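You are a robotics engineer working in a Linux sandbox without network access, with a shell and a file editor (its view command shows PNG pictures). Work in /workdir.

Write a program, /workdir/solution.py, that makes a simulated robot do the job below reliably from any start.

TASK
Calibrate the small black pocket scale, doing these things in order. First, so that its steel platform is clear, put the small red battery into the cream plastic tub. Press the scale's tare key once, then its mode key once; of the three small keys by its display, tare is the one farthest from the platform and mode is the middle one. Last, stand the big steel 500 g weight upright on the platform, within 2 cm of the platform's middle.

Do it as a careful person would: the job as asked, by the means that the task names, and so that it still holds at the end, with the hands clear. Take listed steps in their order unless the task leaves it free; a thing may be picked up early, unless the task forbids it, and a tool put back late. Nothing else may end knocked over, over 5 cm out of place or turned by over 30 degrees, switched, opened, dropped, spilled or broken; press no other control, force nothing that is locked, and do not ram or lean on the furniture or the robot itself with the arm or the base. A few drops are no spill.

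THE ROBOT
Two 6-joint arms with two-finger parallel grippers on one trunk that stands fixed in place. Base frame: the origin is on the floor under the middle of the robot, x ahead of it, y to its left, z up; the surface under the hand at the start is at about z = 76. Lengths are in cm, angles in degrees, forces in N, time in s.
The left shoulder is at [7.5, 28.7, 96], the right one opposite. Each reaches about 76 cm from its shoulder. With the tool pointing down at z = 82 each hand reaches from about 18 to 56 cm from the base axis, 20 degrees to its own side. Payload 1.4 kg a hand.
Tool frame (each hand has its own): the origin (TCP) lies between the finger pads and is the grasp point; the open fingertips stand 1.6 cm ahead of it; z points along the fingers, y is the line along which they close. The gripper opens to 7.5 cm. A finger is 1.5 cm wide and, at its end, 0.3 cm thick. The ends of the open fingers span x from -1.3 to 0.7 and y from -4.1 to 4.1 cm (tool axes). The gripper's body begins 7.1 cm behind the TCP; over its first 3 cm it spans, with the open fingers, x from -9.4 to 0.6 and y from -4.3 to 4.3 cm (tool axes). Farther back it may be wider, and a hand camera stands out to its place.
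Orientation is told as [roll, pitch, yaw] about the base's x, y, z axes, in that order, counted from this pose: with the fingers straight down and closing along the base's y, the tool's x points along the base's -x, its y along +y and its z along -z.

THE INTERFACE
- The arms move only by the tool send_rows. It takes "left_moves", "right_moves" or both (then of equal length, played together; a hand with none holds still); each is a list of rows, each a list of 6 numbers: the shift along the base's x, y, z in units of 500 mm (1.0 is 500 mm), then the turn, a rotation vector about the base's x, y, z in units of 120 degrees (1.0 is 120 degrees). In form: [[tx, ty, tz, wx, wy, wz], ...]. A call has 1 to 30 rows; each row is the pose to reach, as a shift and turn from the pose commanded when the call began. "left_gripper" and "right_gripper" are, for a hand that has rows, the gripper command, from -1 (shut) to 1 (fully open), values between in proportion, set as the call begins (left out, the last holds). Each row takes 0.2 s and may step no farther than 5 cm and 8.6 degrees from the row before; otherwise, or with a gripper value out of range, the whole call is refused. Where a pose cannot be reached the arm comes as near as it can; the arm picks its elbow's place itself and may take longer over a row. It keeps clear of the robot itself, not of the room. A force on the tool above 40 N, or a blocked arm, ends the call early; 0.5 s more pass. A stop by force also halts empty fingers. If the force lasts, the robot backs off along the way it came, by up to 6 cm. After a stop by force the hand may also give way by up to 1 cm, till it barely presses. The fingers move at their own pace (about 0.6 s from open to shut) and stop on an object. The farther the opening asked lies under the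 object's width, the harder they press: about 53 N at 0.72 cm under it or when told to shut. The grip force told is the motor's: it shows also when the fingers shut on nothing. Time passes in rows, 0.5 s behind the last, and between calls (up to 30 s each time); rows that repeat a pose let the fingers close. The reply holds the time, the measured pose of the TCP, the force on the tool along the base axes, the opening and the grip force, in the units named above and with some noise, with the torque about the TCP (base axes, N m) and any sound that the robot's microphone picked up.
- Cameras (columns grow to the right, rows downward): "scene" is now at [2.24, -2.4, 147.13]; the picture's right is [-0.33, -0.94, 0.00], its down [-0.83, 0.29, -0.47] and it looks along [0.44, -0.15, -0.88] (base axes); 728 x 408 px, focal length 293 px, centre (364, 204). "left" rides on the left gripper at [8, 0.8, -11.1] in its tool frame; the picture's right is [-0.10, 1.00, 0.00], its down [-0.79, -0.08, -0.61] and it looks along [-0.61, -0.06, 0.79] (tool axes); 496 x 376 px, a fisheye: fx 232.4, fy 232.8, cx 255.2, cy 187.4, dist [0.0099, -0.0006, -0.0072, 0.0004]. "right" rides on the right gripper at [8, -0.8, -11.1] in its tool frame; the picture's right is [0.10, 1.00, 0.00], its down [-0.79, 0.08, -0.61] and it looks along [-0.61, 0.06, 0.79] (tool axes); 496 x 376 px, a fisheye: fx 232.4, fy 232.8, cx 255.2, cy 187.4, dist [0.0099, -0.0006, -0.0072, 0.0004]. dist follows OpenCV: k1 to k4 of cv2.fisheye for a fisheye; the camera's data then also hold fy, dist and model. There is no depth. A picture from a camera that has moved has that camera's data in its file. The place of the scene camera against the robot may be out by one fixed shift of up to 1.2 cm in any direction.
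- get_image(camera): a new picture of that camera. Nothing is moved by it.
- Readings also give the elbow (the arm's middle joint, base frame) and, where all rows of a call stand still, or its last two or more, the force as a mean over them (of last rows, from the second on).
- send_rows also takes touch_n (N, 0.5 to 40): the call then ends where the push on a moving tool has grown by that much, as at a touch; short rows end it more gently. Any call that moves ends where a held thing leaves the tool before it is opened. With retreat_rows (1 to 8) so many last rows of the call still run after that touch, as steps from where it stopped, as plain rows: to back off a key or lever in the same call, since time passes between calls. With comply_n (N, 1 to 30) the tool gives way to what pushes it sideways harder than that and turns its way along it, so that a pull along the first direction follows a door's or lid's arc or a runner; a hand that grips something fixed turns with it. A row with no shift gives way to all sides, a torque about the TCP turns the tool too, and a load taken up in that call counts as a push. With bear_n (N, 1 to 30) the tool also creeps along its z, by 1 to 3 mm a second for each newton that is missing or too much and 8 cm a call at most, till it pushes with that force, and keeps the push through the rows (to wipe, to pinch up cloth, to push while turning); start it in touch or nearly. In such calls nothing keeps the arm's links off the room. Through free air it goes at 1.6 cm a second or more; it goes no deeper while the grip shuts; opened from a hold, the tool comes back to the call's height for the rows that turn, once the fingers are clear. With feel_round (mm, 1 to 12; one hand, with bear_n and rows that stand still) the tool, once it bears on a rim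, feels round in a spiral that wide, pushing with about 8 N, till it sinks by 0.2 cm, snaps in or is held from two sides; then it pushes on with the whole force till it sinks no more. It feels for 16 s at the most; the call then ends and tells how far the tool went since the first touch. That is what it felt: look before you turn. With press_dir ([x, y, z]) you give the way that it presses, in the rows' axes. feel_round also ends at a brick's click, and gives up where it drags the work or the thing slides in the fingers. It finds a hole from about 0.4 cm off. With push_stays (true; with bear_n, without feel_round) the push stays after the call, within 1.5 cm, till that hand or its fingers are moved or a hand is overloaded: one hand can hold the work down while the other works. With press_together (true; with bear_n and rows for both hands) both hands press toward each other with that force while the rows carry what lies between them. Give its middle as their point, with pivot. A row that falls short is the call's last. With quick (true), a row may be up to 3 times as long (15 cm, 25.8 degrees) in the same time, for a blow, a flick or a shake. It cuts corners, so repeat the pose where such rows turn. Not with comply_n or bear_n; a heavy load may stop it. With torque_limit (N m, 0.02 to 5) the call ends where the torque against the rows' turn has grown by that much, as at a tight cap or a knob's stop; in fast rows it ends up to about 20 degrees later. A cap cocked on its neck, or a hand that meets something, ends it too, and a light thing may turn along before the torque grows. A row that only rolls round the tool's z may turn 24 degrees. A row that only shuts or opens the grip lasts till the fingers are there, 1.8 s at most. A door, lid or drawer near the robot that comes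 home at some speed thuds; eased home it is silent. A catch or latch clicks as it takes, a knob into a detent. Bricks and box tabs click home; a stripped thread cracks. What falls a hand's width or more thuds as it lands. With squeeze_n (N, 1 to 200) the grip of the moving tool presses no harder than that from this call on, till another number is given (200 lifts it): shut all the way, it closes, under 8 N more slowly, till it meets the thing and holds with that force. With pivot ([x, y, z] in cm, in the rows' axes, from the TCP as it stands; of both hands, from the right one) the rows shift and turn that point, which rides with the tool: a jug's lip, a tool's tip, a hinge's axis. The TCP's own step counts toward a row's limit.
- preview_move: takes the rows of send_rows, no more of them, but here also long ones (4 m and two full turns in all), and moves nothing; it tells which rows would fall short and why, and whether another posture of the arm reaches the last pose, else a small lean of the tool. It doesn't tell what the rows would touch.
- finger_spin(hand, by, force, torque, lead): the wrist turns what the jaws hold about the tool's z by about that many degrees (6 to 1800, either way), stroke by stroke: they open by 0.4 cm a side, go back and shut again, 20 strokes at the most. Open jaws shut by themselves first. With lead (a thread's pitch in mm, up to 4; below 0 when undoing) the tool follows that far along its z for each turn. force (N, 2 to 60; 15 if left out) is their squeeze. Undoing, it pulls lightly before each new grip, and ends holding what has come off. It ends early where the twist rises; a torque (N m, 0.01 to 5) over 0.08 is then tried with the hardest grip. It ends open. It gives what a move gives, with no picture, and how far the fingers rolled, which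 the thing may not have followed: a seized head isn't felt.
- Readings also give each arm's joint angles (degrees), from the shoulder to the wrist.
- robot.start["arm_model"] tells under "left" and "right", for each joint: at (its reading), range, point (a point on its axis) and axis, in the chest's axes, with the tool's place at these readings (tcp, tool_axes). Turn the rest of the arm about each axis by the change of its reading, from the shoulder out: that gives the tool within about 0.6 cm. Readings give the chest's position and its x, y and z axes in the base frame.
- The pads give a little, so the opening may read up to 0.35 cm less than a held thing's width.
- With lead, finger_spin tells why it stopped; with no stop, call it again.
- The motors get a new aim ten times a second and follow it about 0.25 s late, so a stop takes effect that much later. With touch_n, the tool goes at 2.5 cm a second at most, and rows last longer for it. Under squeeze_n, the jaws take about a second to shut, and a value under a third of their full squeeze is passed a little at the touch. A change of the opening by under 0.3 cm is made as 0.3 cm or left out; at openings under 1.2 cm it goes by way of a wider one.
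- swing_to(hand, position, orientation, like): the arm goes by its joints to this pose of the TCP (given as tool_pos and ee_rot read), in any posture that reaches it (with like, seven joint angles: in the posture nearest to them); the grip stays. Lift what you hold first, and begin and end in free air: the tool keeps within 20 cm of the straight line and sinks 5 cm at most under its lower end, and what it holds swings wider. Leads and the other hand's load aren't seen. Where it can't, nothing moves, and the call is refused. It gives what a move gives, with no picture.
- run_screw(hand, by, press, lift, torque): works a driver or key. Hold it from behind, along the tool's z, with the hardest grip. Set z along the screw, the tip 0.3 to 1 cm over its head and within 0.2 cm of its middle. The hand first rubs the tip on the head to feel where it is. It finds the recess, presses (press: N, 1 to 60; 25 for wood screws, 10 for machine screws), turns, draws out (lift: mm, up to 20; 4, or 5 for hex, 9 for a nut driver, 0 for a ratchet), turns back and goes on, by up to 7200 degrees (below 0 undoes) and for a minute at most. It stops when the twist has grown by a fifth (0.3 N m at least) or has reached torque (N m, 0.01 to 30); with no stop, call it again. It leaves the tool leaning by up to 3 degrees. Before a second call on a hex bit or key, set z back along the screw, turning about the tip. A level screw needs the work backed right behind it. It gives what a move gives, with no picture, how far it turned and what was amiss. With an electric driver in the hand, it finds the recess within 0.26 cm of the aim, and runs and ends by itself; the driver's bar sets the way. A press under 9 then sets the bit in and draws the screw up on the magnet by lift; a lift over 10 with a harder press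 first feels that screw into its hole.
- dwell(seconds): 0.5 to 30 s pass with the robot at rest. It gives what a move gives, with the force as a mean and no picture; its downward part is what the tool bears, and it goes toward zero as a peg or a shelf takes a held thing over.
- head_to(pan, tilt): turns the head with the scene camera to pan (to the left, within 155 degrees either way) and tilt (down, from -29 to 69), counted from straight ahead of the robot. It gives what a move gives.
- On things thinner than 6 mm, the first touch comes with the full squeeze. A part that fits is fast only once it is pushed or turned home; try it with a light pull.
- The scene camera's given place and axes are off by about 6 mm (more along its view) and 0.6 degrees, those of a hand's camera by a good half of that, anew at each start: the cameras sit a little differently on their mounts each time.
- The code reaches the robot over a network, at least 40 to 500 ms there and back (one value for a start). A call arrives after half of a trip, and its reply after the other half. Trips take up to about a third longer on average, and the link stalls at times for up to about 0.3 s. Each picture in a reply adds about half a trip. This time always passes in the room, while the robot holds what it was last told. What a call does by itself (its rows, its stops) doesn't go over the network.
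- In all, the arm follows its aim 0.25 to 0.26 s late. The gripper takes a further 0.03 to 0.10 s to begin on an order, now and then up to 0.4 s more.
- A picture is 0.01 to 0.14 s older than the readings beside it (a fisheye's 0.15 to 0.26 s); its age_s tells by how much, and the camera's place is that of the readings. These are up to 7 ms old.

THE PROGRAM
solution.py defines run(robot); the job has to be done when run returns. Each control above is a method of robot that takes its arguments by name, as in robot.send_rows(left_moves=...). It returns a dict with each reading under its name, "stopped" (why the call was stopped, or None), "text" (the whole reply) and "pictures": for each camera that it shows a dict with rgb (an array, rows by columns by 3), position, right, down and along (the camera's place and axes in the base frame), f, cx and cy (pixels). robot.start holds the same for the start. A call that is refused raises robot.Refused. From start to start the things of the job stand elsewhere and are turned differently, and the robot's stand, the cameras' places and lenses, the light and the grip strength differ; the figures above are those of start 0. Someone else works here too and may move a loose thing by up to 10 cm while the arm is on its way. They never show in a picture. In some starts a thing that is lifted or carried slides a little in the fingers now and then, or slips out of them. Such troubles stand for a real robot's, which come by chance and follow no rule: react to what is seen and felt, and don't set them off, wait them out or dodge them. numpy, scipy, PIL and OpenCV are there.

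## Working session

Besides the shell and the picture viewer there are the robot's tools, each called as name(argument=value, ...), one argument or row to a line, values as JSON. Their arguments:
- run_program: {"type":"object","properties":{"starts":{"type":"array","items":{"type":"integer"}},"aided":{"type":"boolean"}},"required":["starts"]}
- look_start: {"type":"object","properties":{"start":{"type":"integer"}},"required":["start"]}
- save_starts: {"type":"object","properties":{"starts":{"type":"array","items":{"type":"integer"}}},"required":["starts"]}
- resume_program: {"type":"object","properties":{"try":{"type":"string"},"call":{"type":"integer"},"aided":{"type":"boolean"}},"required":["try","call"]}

Start 0 reads:
time: 0.0
left_tool_pos: [25.24, 10.22, 101.04]
left_ee_rot: [0.5, 0.5, -0.2]
left_ft_force: [-0.5, -0.3, 0.6]
left_moment: [0.02, 0.0, -0.06]
left_width: 7.49
left_grip_force: 0.1
left_joint angles: [40.0, 8.8, 0.0, 88.1, 83.7, 90.1, 39.8]
left_elbow: [10.61, 26.12, 122.1]
right_tool_pos: [28.9, -16.21, 101.21]
right_ee_rot: [0.2, 0.6, 0.6]
right_ft_force: [0.1, -0.9, -0.2]
right_moment: [-0.01, -0.03, 0.03]
right_width: 7.49
right_grip_force: 0.1
right_joint angles: [26.7, 8.2, 0.0, 88.6, 83.7, 89.6, 26.1]
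right_elbow: [11.1, -27.4, 122.09]
chest position: [-0.0, 0.01, 96.01]
chest axes: [[1.0, -0.0002, 0.0], [0.0002, 1.0, 0.0], [0.0, 0.0, 1.0]]
head pan, tilt: [-19.4, 62.2]
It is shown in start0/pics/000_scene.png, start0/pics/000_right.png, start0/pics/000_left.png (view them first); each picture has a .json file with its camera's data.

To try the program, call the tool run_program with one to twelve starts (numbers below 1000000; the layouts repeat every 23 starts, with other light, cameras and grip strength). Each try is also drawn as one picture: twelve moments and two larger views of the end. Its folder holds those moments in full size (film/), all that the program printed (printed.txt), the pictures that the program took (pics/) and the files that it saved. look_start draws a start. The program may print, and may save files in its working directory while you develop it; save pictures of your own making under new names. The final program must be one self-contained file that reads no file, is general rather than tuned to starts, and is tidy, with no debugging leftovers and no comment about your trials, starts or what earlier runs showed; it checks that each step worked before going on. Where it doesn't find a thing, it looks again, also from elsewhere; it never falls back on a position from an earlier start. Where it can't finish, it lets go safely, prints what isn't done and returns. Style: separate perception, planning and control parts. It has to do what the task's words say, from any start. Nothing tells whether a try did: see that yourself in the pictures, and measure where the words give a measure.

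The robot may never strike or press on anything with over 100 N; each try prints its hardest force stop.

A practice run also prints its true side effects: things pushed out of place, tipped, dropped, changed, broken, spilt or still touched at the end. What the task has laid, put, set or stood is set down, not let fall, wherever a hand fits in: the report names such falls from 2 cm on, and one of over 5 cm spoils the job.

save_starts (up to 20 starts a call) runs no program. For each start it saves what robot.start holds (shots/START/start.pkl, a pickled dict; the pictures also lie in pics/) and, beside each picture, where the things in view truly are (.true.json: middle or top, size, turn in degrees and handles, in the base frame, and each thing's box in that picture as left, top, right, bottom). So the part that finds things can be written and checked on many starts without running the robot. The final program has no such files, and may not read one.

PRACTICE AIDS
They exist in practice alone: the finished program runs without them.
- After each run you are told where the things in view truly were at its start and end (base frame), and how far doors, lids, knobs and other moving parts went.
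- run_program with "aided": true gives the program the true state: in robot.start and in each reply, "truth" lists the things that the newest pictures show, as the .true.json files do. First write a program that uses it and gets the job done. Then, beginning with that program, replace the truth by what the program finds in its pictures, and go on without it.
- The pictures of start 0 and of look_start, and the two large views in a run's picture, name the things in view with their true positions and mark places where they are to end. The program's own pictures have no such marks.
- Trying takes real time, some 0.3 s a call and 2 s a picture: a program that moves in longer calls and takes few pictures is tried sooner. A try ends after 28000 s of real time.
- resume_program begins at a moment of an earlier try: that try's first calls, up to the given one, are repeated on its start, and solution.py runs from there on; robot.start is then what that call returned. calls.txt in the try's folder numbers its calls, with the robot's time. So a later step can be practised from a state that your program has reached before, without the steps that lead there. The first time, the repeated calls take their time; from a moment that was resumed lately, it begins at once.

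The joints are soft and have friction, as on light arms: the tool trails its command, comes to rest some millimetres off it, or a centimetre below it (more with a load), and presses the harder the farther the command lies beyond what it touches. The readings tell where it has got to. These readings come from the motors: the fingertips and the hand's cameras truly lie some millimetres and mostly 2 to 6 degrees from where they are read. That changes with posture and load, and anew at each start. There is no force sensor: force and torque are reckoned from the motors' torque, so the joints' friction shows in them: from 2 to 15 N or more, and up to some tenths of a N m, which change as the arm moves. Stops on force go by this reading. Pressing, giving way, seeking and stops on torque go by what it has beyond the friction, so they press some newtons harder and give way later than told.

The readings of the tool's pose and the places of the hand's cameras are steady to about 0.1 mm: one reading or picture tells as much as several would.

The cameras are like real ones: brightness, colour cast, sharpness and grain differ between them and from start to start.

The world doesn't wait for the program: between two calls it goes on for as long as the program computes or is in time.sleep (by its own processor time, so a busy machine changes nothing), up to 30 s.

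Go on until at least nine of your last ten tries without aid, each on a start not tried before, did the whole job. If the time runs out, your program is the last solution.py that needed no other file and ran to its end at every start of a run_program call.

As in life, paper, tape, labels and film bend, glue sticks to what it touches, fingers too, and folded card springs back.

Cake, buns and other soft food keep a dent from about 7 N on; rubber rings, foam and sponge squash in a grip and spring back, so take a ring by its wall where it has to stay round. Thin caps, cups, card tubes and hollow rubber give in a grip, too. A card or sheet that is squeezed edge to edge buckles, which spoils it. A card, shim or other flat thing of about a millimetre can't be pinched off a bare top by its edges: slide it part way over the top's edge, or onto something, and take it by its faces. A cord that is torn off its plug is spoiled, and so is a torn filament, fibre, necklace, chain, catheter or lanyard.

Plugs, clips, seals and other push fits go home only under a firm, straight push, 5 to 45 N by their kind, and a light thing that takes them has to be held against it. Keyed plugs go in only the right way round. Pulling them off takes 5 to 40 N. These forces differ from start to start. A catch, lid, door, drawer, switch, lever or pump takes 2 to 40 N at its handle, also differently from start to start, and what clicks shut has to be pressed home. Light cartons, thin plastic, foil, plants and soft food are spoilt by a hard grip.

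```bash
cd /workdir; ls -laR . | head -50; cat start0/pics/*.json; nproc; free -g; python3 -c "import cv2, scipy, numpy; print(cv2.__version__, scipy.__version__, numpy.__version__)"; pip list 2>/dev/null
```

```text
.:
total 16
drwxr-xr-x  4 agent agent 4096 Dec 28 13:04 .
drwxr-xr-x 22 root  root  4096 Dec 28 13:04 ..
drwxr-xr-x  2 agent agent 4096 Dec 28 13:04 pics
drwxr-xr-x  3 agent agent 4096 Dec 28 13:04 start0

./pics:
total 8
drwxr-xr-x 2 agent agent 4096 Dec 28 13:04 .
drwxr-xr-x 4 agent agent 4096 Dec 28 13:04 ..

./start0:
total 12
drwxr-xr-x 3 agent agent 4096 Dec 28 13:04 .
drwxr-xr-x 4 agent agent 4096 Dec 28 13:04 ..
drwxr-xr-x 2 agent agent 4096 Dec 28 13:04 pics

./start0/pics:
total 936
drwxr-xr-x 2 agent agent   4096 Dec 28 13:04 .
drwxr-xr-x 3 agent agent   4096 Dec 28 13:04 ..
-rw-r--r-- 1 agent agent    274 Jan  1  1970 000_left.json
-rw-r--r-- 1 agent agent 270253 Jan  1  1970 000_left.png
-rw-r--r-- 1 agent agent    270 Jan  1  1970 000_right.json
-rw-r--r-- 1 agent agent 277178 Jan  1  1970 000_right.png
-rw-r--r-- 1 agent agent    195 Jan  1  1970 000_scene.json
-rw-r--r-- 1 agent agent 388970 Jan  1  1970 000_scene.png
{"position": [17.25, 10.96, 112.24], "right": [0.1002, 0.9949, 0.0076], "down": [0.7909, -0.0842, 0.6061], "along": [0.6037, -0.0547, -0.7953], "f": 232.4, "cx": 255.2, "cy": 187.4, "fy": 232.8, "dist": [0.0099, -0.0006, -0.0072, 0.0004], "model": "fisheye", "age_s": 0.183}{"position": [21.0, -17.09, 112.4], "right": [-0.1087, 0.9941, 0.0023], "down": [0.7914, 0.0851, 0.6054], "along": [0.6016, 0.0676, -0.796], "f": 232.4, "cx": 255.2, "cy": 187.4, "fy": 232.8, "dist": [0.0099, -0.0006, -0.0072, 0.0004], "model": "fisheye", "age_s": 0.19}{"position": [2.24, -2.4, 147.13], "right": [-0.3316, -0.9434, 0.0], "down": [-0.8344, 0.2932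, -0.4667], "along": [0.4403, -0.1548, -0.8844], "f": 293.3, "cx": 364.0, "cy": 204.0, "age_s": 0.103}2
               total        used        free      shared  buff/cache   available
Mem:               3           0           3           0           0           3
Swap:              0           0           0
4.12.0 1.16.1 2.3.5
```

View /workdir/start0/pics/000_scene.png

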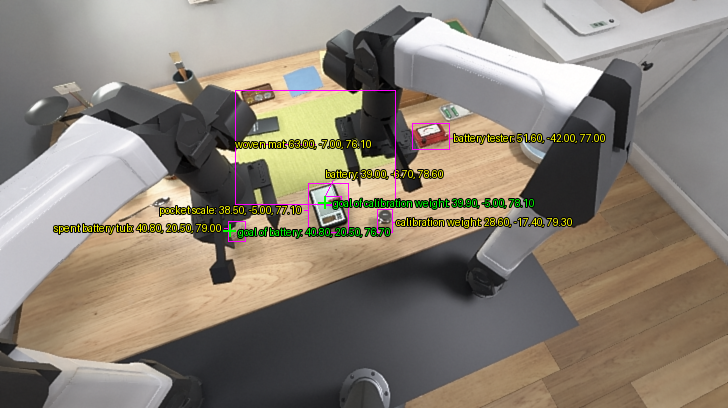

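View /workdir/start0/pics/000_right.png

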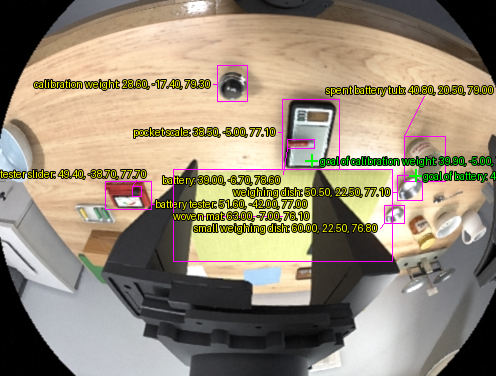

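View /workdir/start0/pics/000_left.png

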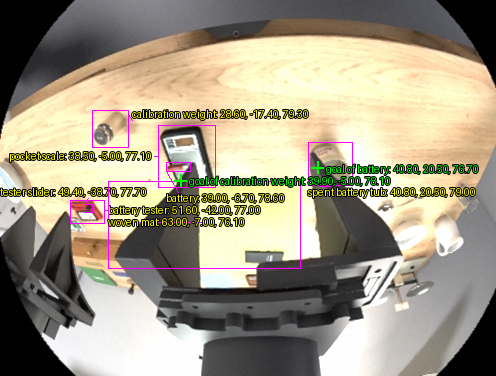

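save_starts(
  starts=[0,1,2,3,4,5,6,7,8,9,10,11,12,13,14,15,16,17,18,19],
)

```text
shots/0: start.pkl, pics/000_scene.true.json, pics/000_right.true.json, pics/000_left.true.json
shots/1: start.pkl, pics/000_scene.true.json, pics/000_right.true.json, pics/000_left.true.json
shots/2: start.pkl, pics/000_scene.true.json, pics/000_right.true.json, pics/000_left.true.json
shots/3: start.pkl, pics/000_scene.true.json, pics/000_right.true.json, pics/000_left.true.json
shots/4: start.pkl, pics/000_scene.true.json, pics/000_right.true.json, pics/000_left.true.json
shots/5: start.pkl, pics/000_scene.true.json, pics/000_right.true.json, pics/000_left.true.json
shots/6: start.pkl, pics/000_scene.true.json, pics/000_right.true.json, pics/000_left.true.json
shots/7: start.pkl, pics/000_scene.true.json, pics/000_right.true.json, pics/000_left.true.json
shots/8: start.pkl, pics/000_scene.true.json, pics/000_right.true.json, pics/000_left.true.json
shots/9: start.pkl, pics/000_scene.true.json, pics/000_right.true.json, pics/000_left.true.json
shots/10: start.pkl, pics/000_scene.true.json, pics/000_right.true.json, pics/000_left.true.json
shots/11: start.pkl, pics/000_scene.true.json, pics/000_right.true.json, pics/000_left.true.json
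shots/12: start.pkl, pics/000_scene.true.json, pics/000_right.true.json, pics/000_left.true.json
shots/13: start.pkl, pics/000_scene.true.json, pics/000_right.true.json, pics/000_left.true.json
shots/14: start.pkl, pics/000_scene.true.json, pics/000_right.true.json, pics/000_left.true.json
shots/15: start.pkl, pics/000_scene.true.json, pics/000_right.true.json, pics/000_left.true.json
shots/16: start.pkl, pics/000_scene.true.json, pics/000_right.true.json, pics/000_left.true.json
shots/17: start.pkl, pics/000_scene.true.json, pics/000_right.true.json, pics/000_left.true.json
shots/18: start.pkl, pics/000_scene.true.json, pics/000_right.true.json, pics/000_left.true.json
shots/19: start.pkl, pics/000_scene.true.json, pics/000_right.true.json, pics/000_left.true.json
```

save_starts(
  starts=[20,21,22,23,24,25,26,27,28,29,30,31,32,33,34,35,36,37,38,39],
)

```text
shots/20: start.pkl, pics/000_scene.true.json, pics/000_right.true.json, pics/000_left.true.json
shots/21: start.pkl, pics/000_scene.true.json, pics/000_right.true.json, pics/000_left.true.json
shots/22: start.pkl, pics/000_scene.true.json, pics/000_right.true.json, pics/000_left.true.json
shots/23: start.pkl, pics/000_scene.true.json, pics/000_right.true.json, pics/000_left.true.json
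shots/24: start.pkl, pics/000_scene.true.json, pics/000_right.true.json, pics/000_left.true.json
shots/25: start.pkl, pics/000_scene.true.json, pics/000_right.true.json, pics/000_left.true.json
shots/26: start.pkl, pics/000_scene.true.json, pics/000_right.true.json, pics/000_left.true.json
shots/27: start.pkl, pics/000_scene.true.json, pics/000_right.true.json, pics/000_left.true.json
shots/28: start.pkl, pics/000_scene.true.json, pics/000_right.true.json, pics/000_left.true.json
shots/29: start.pkl, pics/000_scene.true.json, pics/000_right.true.json, pics/000_left.true.json
shots/30: start.pkl, pics/000_scene.true.json, pics/000_right.true.json, pics/000_left.true.json
shots/31: start.pkl, pics/000_scene.true.json, pics/000_right.true.json, pics/000_left.true.json
shots/32: start.pkl, pics/000_scene.true.json, pics/000_right.true.json, pics/000_left.true.json
shots/33: start.pkl, pics/000_scene.true.json, pics/000_right.true.json, pics/000_left.true.json
shots/34: start.pkl, pics/000_scene.true.json, pics/000_right.true.json, pics/000_left.true.json
shots/35: start.pkl, pics/000_scene.true.json, pics/000_right.true.json, pics/000_left.true.json
shots/36: start.pkl, pics/000_scene.true.json, pics/000_right.true.json, pics/000_left.true.json
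shots/37: start.pkl, pics/000_scene.true.json, pics/000_right.true.json, pics/000_left.true.json
shots/38: start.pkl, pics/000_scene.true.json, pics/000_right.true.json, pics/000_left.true.json
shots/39: start.pkl, pics/000_scene.true.json, pics/000_right.true.json, pics/000_left.true.json
```

```bash
cd /workdir; ls shots/0/pics; cat shots/0/pics/000_scene.true.json; echo; cat shots/0/pics/000_right.true.json; echo; python3 -c "
import pickle
s=pickle.load(open('shots/0/start.pkl','rb'))
for k,v in s.items():
    if k=='pictures':
        for c,p in v.items(): print(c,{a:(b if a!='rgb' else b.shape) for a,b in p.items()})
    else: print(k,':',v)
"
```

```text
000_left.json
000_left.png
000_left.true.json
000_right.json
000_right.png
000_right.true.json
000_scene.json
000_scene.png
000_scene.true.json
{"time_s": 0.0, "things": [{"name": "battery", "centre": [39.0, -6.7, 78.6], "size": [4.4, 1.0, 1.0], "yaw": 94.0, "tilt": 0, "foot_top_z": [78.1, 79.1], "box": [325, 196, 341, 205]}, {"name": "spent battery tub", "centre": [40.8, 20.5, 79.0], "size": [7.2, 7.0, 6.0], "yaw": -56.0, "tilt": 0, "foot_top_z": [76.0, 82.0], "box": [228, 221, 245, 241]}, {"name": "calibration weight", "centre": [28.6, -17.4, 79.3], "size": [3.8, 3.8, 6.6], "yaw": -105.0, "tilt": 0, "foot_top_z": [76.0, 82.6], "box": [377, 209, 392, 232]}, {"name": "pocket scale platform", "top": [39.9, -5.0, 78.1], "size": [5.5, 7.8], "yaw": -90.0}, {"name": "pocket scale", "centre": [38.5, -5.0, 77.1], "size": [7.7, 12.7, 2.1], "yaw": -90.0, "tilt": 0, "foot_top_z": [76.0, 78.1], "box": [308, 183, 348, 232]}, {"name": "weighing dish", "centre": [50.5, 22.5, 77.1], "size": [6.8, 6.8, 2.1], "yaw": -90.0, "tilt": 0, "foot_top_z": [76.0, 78.1]}, {"name": "tester slider", "centre": [49.4, -38.7, 77.7], "handles":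 [[-4.1, -75.7, 154.3]], "moves": "slides", "axis": [0.0, -1.0, 0.0], "now": 0.0, "shut_open": [0.0, 2.0]}, {"name": "battery tester", "centre": [51.6, -42.0, 77.0], "size": [9.6, 6.6, 2.0], "yaw": -90.0, "tilt": 0, "foot_top_z": [76.0, 78.0], "box": [412, 123, 449, 149]}, {"name": "woven mat", "centre": [63.0, -7.0, 76.1], "corners": [[79.5, -30.0, 76.1], [79.5, 16.0, 76.1], [46.5, 16.0, 76.1], [46.5, -30.0, 76.1]], "top_z": 76.1, "own_corners": [[46.5, 16.0, 76.1], [46.5, -30.0, 76.1], [79.5, -30.0, 76.1], [79.5, 16.0, 76.1]], "lies_open": 1.0, "box": [235, 90, 395, 204]}, {"name": "small weighing dish", "centre": [60.0, 22.5, 76.8], "size": [5.6, 5.6, 1.7], "yaw": -90.0, "tilt": 0, "foot_top_z": [76.0, 77.7]}]}
{"time_s": 0.0, "things": [{"name": "battery", "centre": [39.0, -6.7, 78.6], "size": [4.4, 1.0, 1.0], "yaw": 94.0, "tilt": 0, "foot_top_z": [78.1, 79.1], "box": [287, 139, 314, 148]}, {"name": "spent battery tub", "centre": [40.8, 20.5, 79.0], "size": [7.2, 7.0, 6.0], "yaw": -56.0, "tilt": 0, "foot_top_z": [76.0, 82.0], "box": [404, 136, 445, 181]}, {"name": "calibration weight", "centre": [28.6, -17.4, 79.3], "size": [3.8, 3.8, 6.6], "yaw": -105.0, "tilt": 0, "foot_top_z": [76.0, 82.6], "box": [217, 65, 247, 101]}, {"name": "pocket scale platform", "top": [39.9, -5.0, 78.1], "size": [5.5, 7.8], "yaw": -90.0}, {"name": "pocket scale", "centre": [38.5, -5.0, 77.1], "size": [7.7, 12.7, 2.1], "yaw": -90.0, "tilt": 0, "foot_top_z": [76.0, 78.1], "box": [282, 99, 339, 169]}, {"name": "weighing dish", "centre": [50.5, 22.5, 77.1], "size": [6.8, 6.8, 2.1], "yaw": -90.0, "tilt": 0, "foot_top_z": [76.0, 78.1], "box": [397, 175, 422, 200]}, {"name": "tester slider", "centre": [49.4, -38.7, 77.7], "handles": [[-4.1, -75.7, 154.3]], "moves": "slides", "axis": [0.0, -1.0, 0.0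], "now": 0.0, "shut_open": [0.0, 2.0], "box": [132, 186, 141, 196]}, {"name": "battery tester", "centre": [51.6, -42.0, 77.0], "size": [9.6, 6.6, 2.0], "yaw": -90.0, "tilt": 0, "foot_top_z": [76.0, 78.0], "box": [105, 181, 151, 209]}, {"name": "woven mat", "centre": [63.0, -7.0, 76.1], "corners": [[79.5, -30.0, 76.1], [79.5, 16.0, 76.1], [46.5, 16.0, 76.1], [46.5, -30.0, 76.1]], "top_z": 76.1, "own_corners": [[46.5, 16.0, 76.1], [46.5, -30.0, 76.1], [79.5, -30.0, 76.1], [79.5, 16.0, 76.1]], "lies_open": 1.0, "box": [173, 169, 392, 261]}, {"name": "small weighing dish", "centre": [60.0, 22.5, 76.8], "size": [5.6, 5.6, 1.7], "yaw": -90.0, "tilt": 0, "foot_top_z": [76.0, 77.7], "box": [384, 205, 404, 223]}]}
stopped : None
text : time: 0.0
left_tool_pos: [25.24, 10.22, 101.04]
left_ee_rot: [0.5, 0.5, -0.2]
left_ft_force: [-0.5, -0.3, 0.6]
left_moment: [0.02, 0.0, -0.06]
left_width: 7.49
left_grip_force: 0.1
left_joint angles: [40.0, 8.8, 0.0, 88.1, 83.7, 90.1, 39.8]
left_elbow: [10.61, 26.12, 122.1]
right_tool_pos: [28.9, -16.21, 101.21]
right_ee_rot: [0.2, 0.6, 0.6]
right_ft_force: [0.1, -0.9, -0.2]
right_moment: [-0.01, -0.03, 0.03]
right_width: 7.49
right_grip_force: 0.1
right_joint angles: [26.7, 8.2, 0.0, 88.6, 83.7, 89.6, 26.1]
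right_elbow: [11.1, -27.4, 122.09]
chest position: [-0.0, 0.01, 96.01]
chest axes: [[1.0, -0.0002, 0.0], [0.0002, 1.0, 0.0], [0.0, 0.0, 1.0]]
head pan, tilt: [-19.4, 62.2]
time : 0.0
left_tool_pos : [25.24, 10.22, 101.04]
left_ee_rot : [0.5, 0.5, -0.2]
left_ft_force : [-0.5, -0.3, 0.6]
left_moment : [0.02, 0.0, -0.06]
left_width : 7.49
left_grip_force : 0.1
left_joint angles : [40.0, 8.8, 0.0, 88.1, 83.7, 90.1, 39.8]
left_elbow : [10.61, 26.12, 122.1]
right_tool_pos : [28.9, -16.21, 101.21]
right_ee_rot : [0.2, 0.6, 0.6]
right_ft_force : [0.1, -0.9, -0.2]
right_moment : [-0.01, -0.03, 0.03]
right_width : 7.49
right_grip_force : 0.1
right_joint angles : [26.7, 8.2, 0.0, 88.6, 83.7, 89.6, 26.1]
right_elbow : [11.1, -27.4, 122.09]
chest position : [-0.0, 0.01, 96.01]
chest axes : [[1.0, -0.0002, 0.0], [0.0002, 1.0, 0.0], [0.0, 0.0, 1.0]]
head pan, tilt : [-19.4, 62.2]
scene {'position': array([  2.24,  -2.4 , 147.13]), 'right': array([-0.3316, -0.9434,  0.    ]), 'down': array([-0.8344,  0.2932, -0.4667]), 'along': array([ 0.4403, -0.1548, -0.8844]), 'f': 293.3, 'cx': 364.0, 'cy': 204.0, 'age_s': 0.103, 'rgb': (408, 728, 3)}
right {'position': array([ 21.  , -17.09, 112.4 ]), 'right': array([-0.1087,  0.9941,  0.0023]), 'down': array([0.7914, 0.0851, 0.6054]), 'along': array([ 0.6016,  0.0676, -0.796 ]), 'f': 232.4, 'cx': 255.2, 'cy': 187.4, 'fy': 232.8, 'dist': array([ 0.0099, -0.0006, -0.0072,  0.0004]), 'model': 'fisheye', 'age_s': 0.19, 'rgb': (376, 496, 3)}
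left {'position': array([ 17.25,  10.96, 112.24]), 'right': array([0.1002, 0.9949, 0.0076]), 'down': array([ 0.7909, -0.0842,  0.6061]), 'along': array([ 0.6037, -0.0547, -0.7953]), 'f': 232.4, 'cx': 255.2, 'cy': 187.4, 'fy': 232.8, 'dist': array([ 0.0099, -0.0006, -0.0072,  0.0004]), 'model': 'fisheye', 'age_s': 0.183, 'rgb': (376, 496, 3)}
arm_model : {'left': {'at': [40.0, 8.85, 0.0, 88.14, 83.73, 90.09, 39.81], 'range': [[-148.0, 173.0], [-88.0, 118.0], [0.0, 0.0], [2.0, 175.0], [-88.0, 88.0], [2.0, 178.0], [-118.0, 118.0]], 'point': [[6.0, 30.0, -4.09], [7.53, 28.71, 0.0], [7.53, 28.71, 0.0], [10.64, 26.1, 26.09], [29.83, 10.0, 29.06], [32.78, 7.52, 21.61], [29.73, 10.09, 18.13]], 'axis': [[0.0, 0.0, -1.0], [0.6428, 0.766, 0.0], [0.0, 0.0, 0.0], [0.6428, 0.766, 0.0], [0.6428, 0.766, 0.0], [0.7659, -0.6428, -0.0126], [0.0086, -0.0093, 0.9999]], 'slides': [False, False, False, False, False, False, False], 'tcp': [25.22, 10.23, 5.07], 'tool_axes': [[-1.0, 0.0033, 0.0086], [0.0034, 1.0, 0.0093], [-0.0086, 0.0093, -0.9999]]}, 'right': {'at': [26.67, 8.19, 0.0, 88.62, 83.65, 89.61, 26.07], 'range': [[-148.0, 173.0], [-88.0, 118.0], [0.0, 0.0], [2.0, 175.0], [-88.0, 88.0], [2.0, 178.0], [-118.0, 118.0]], 'point': [[6.0, -30.0, -4.09], [7.79, -29.1, 0.0], [7.79, -29.1, 0.0], [11.15, -27.41, 26.13], [33.52, -16.17, 29.19], [37.0, -14.43, 21.76], [33.43, -16.19, 18.26]], 'axis': [[0.0, 0.0, 1.0], [-0.4489, 0.8936, 0.0], [0.0, 0.0, 0.0], [-0.4489, 0.8936, 0.0], [-0.4489, 0.8936, 0.0], [-0.8936, -0.4488, 0.008], [-0.0102, 0.0025, -0.9999]], 'slides': [False, False, False, False, False, False, False], 'tcp': [28.9, -16.21, 5.2], 'tool_axes': [[-0.9999, -0.0105, 0.0102], [-0.0105, 0.9999, 0.0026], [-0.0102, 0.0025, -0.9999]]}}
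```

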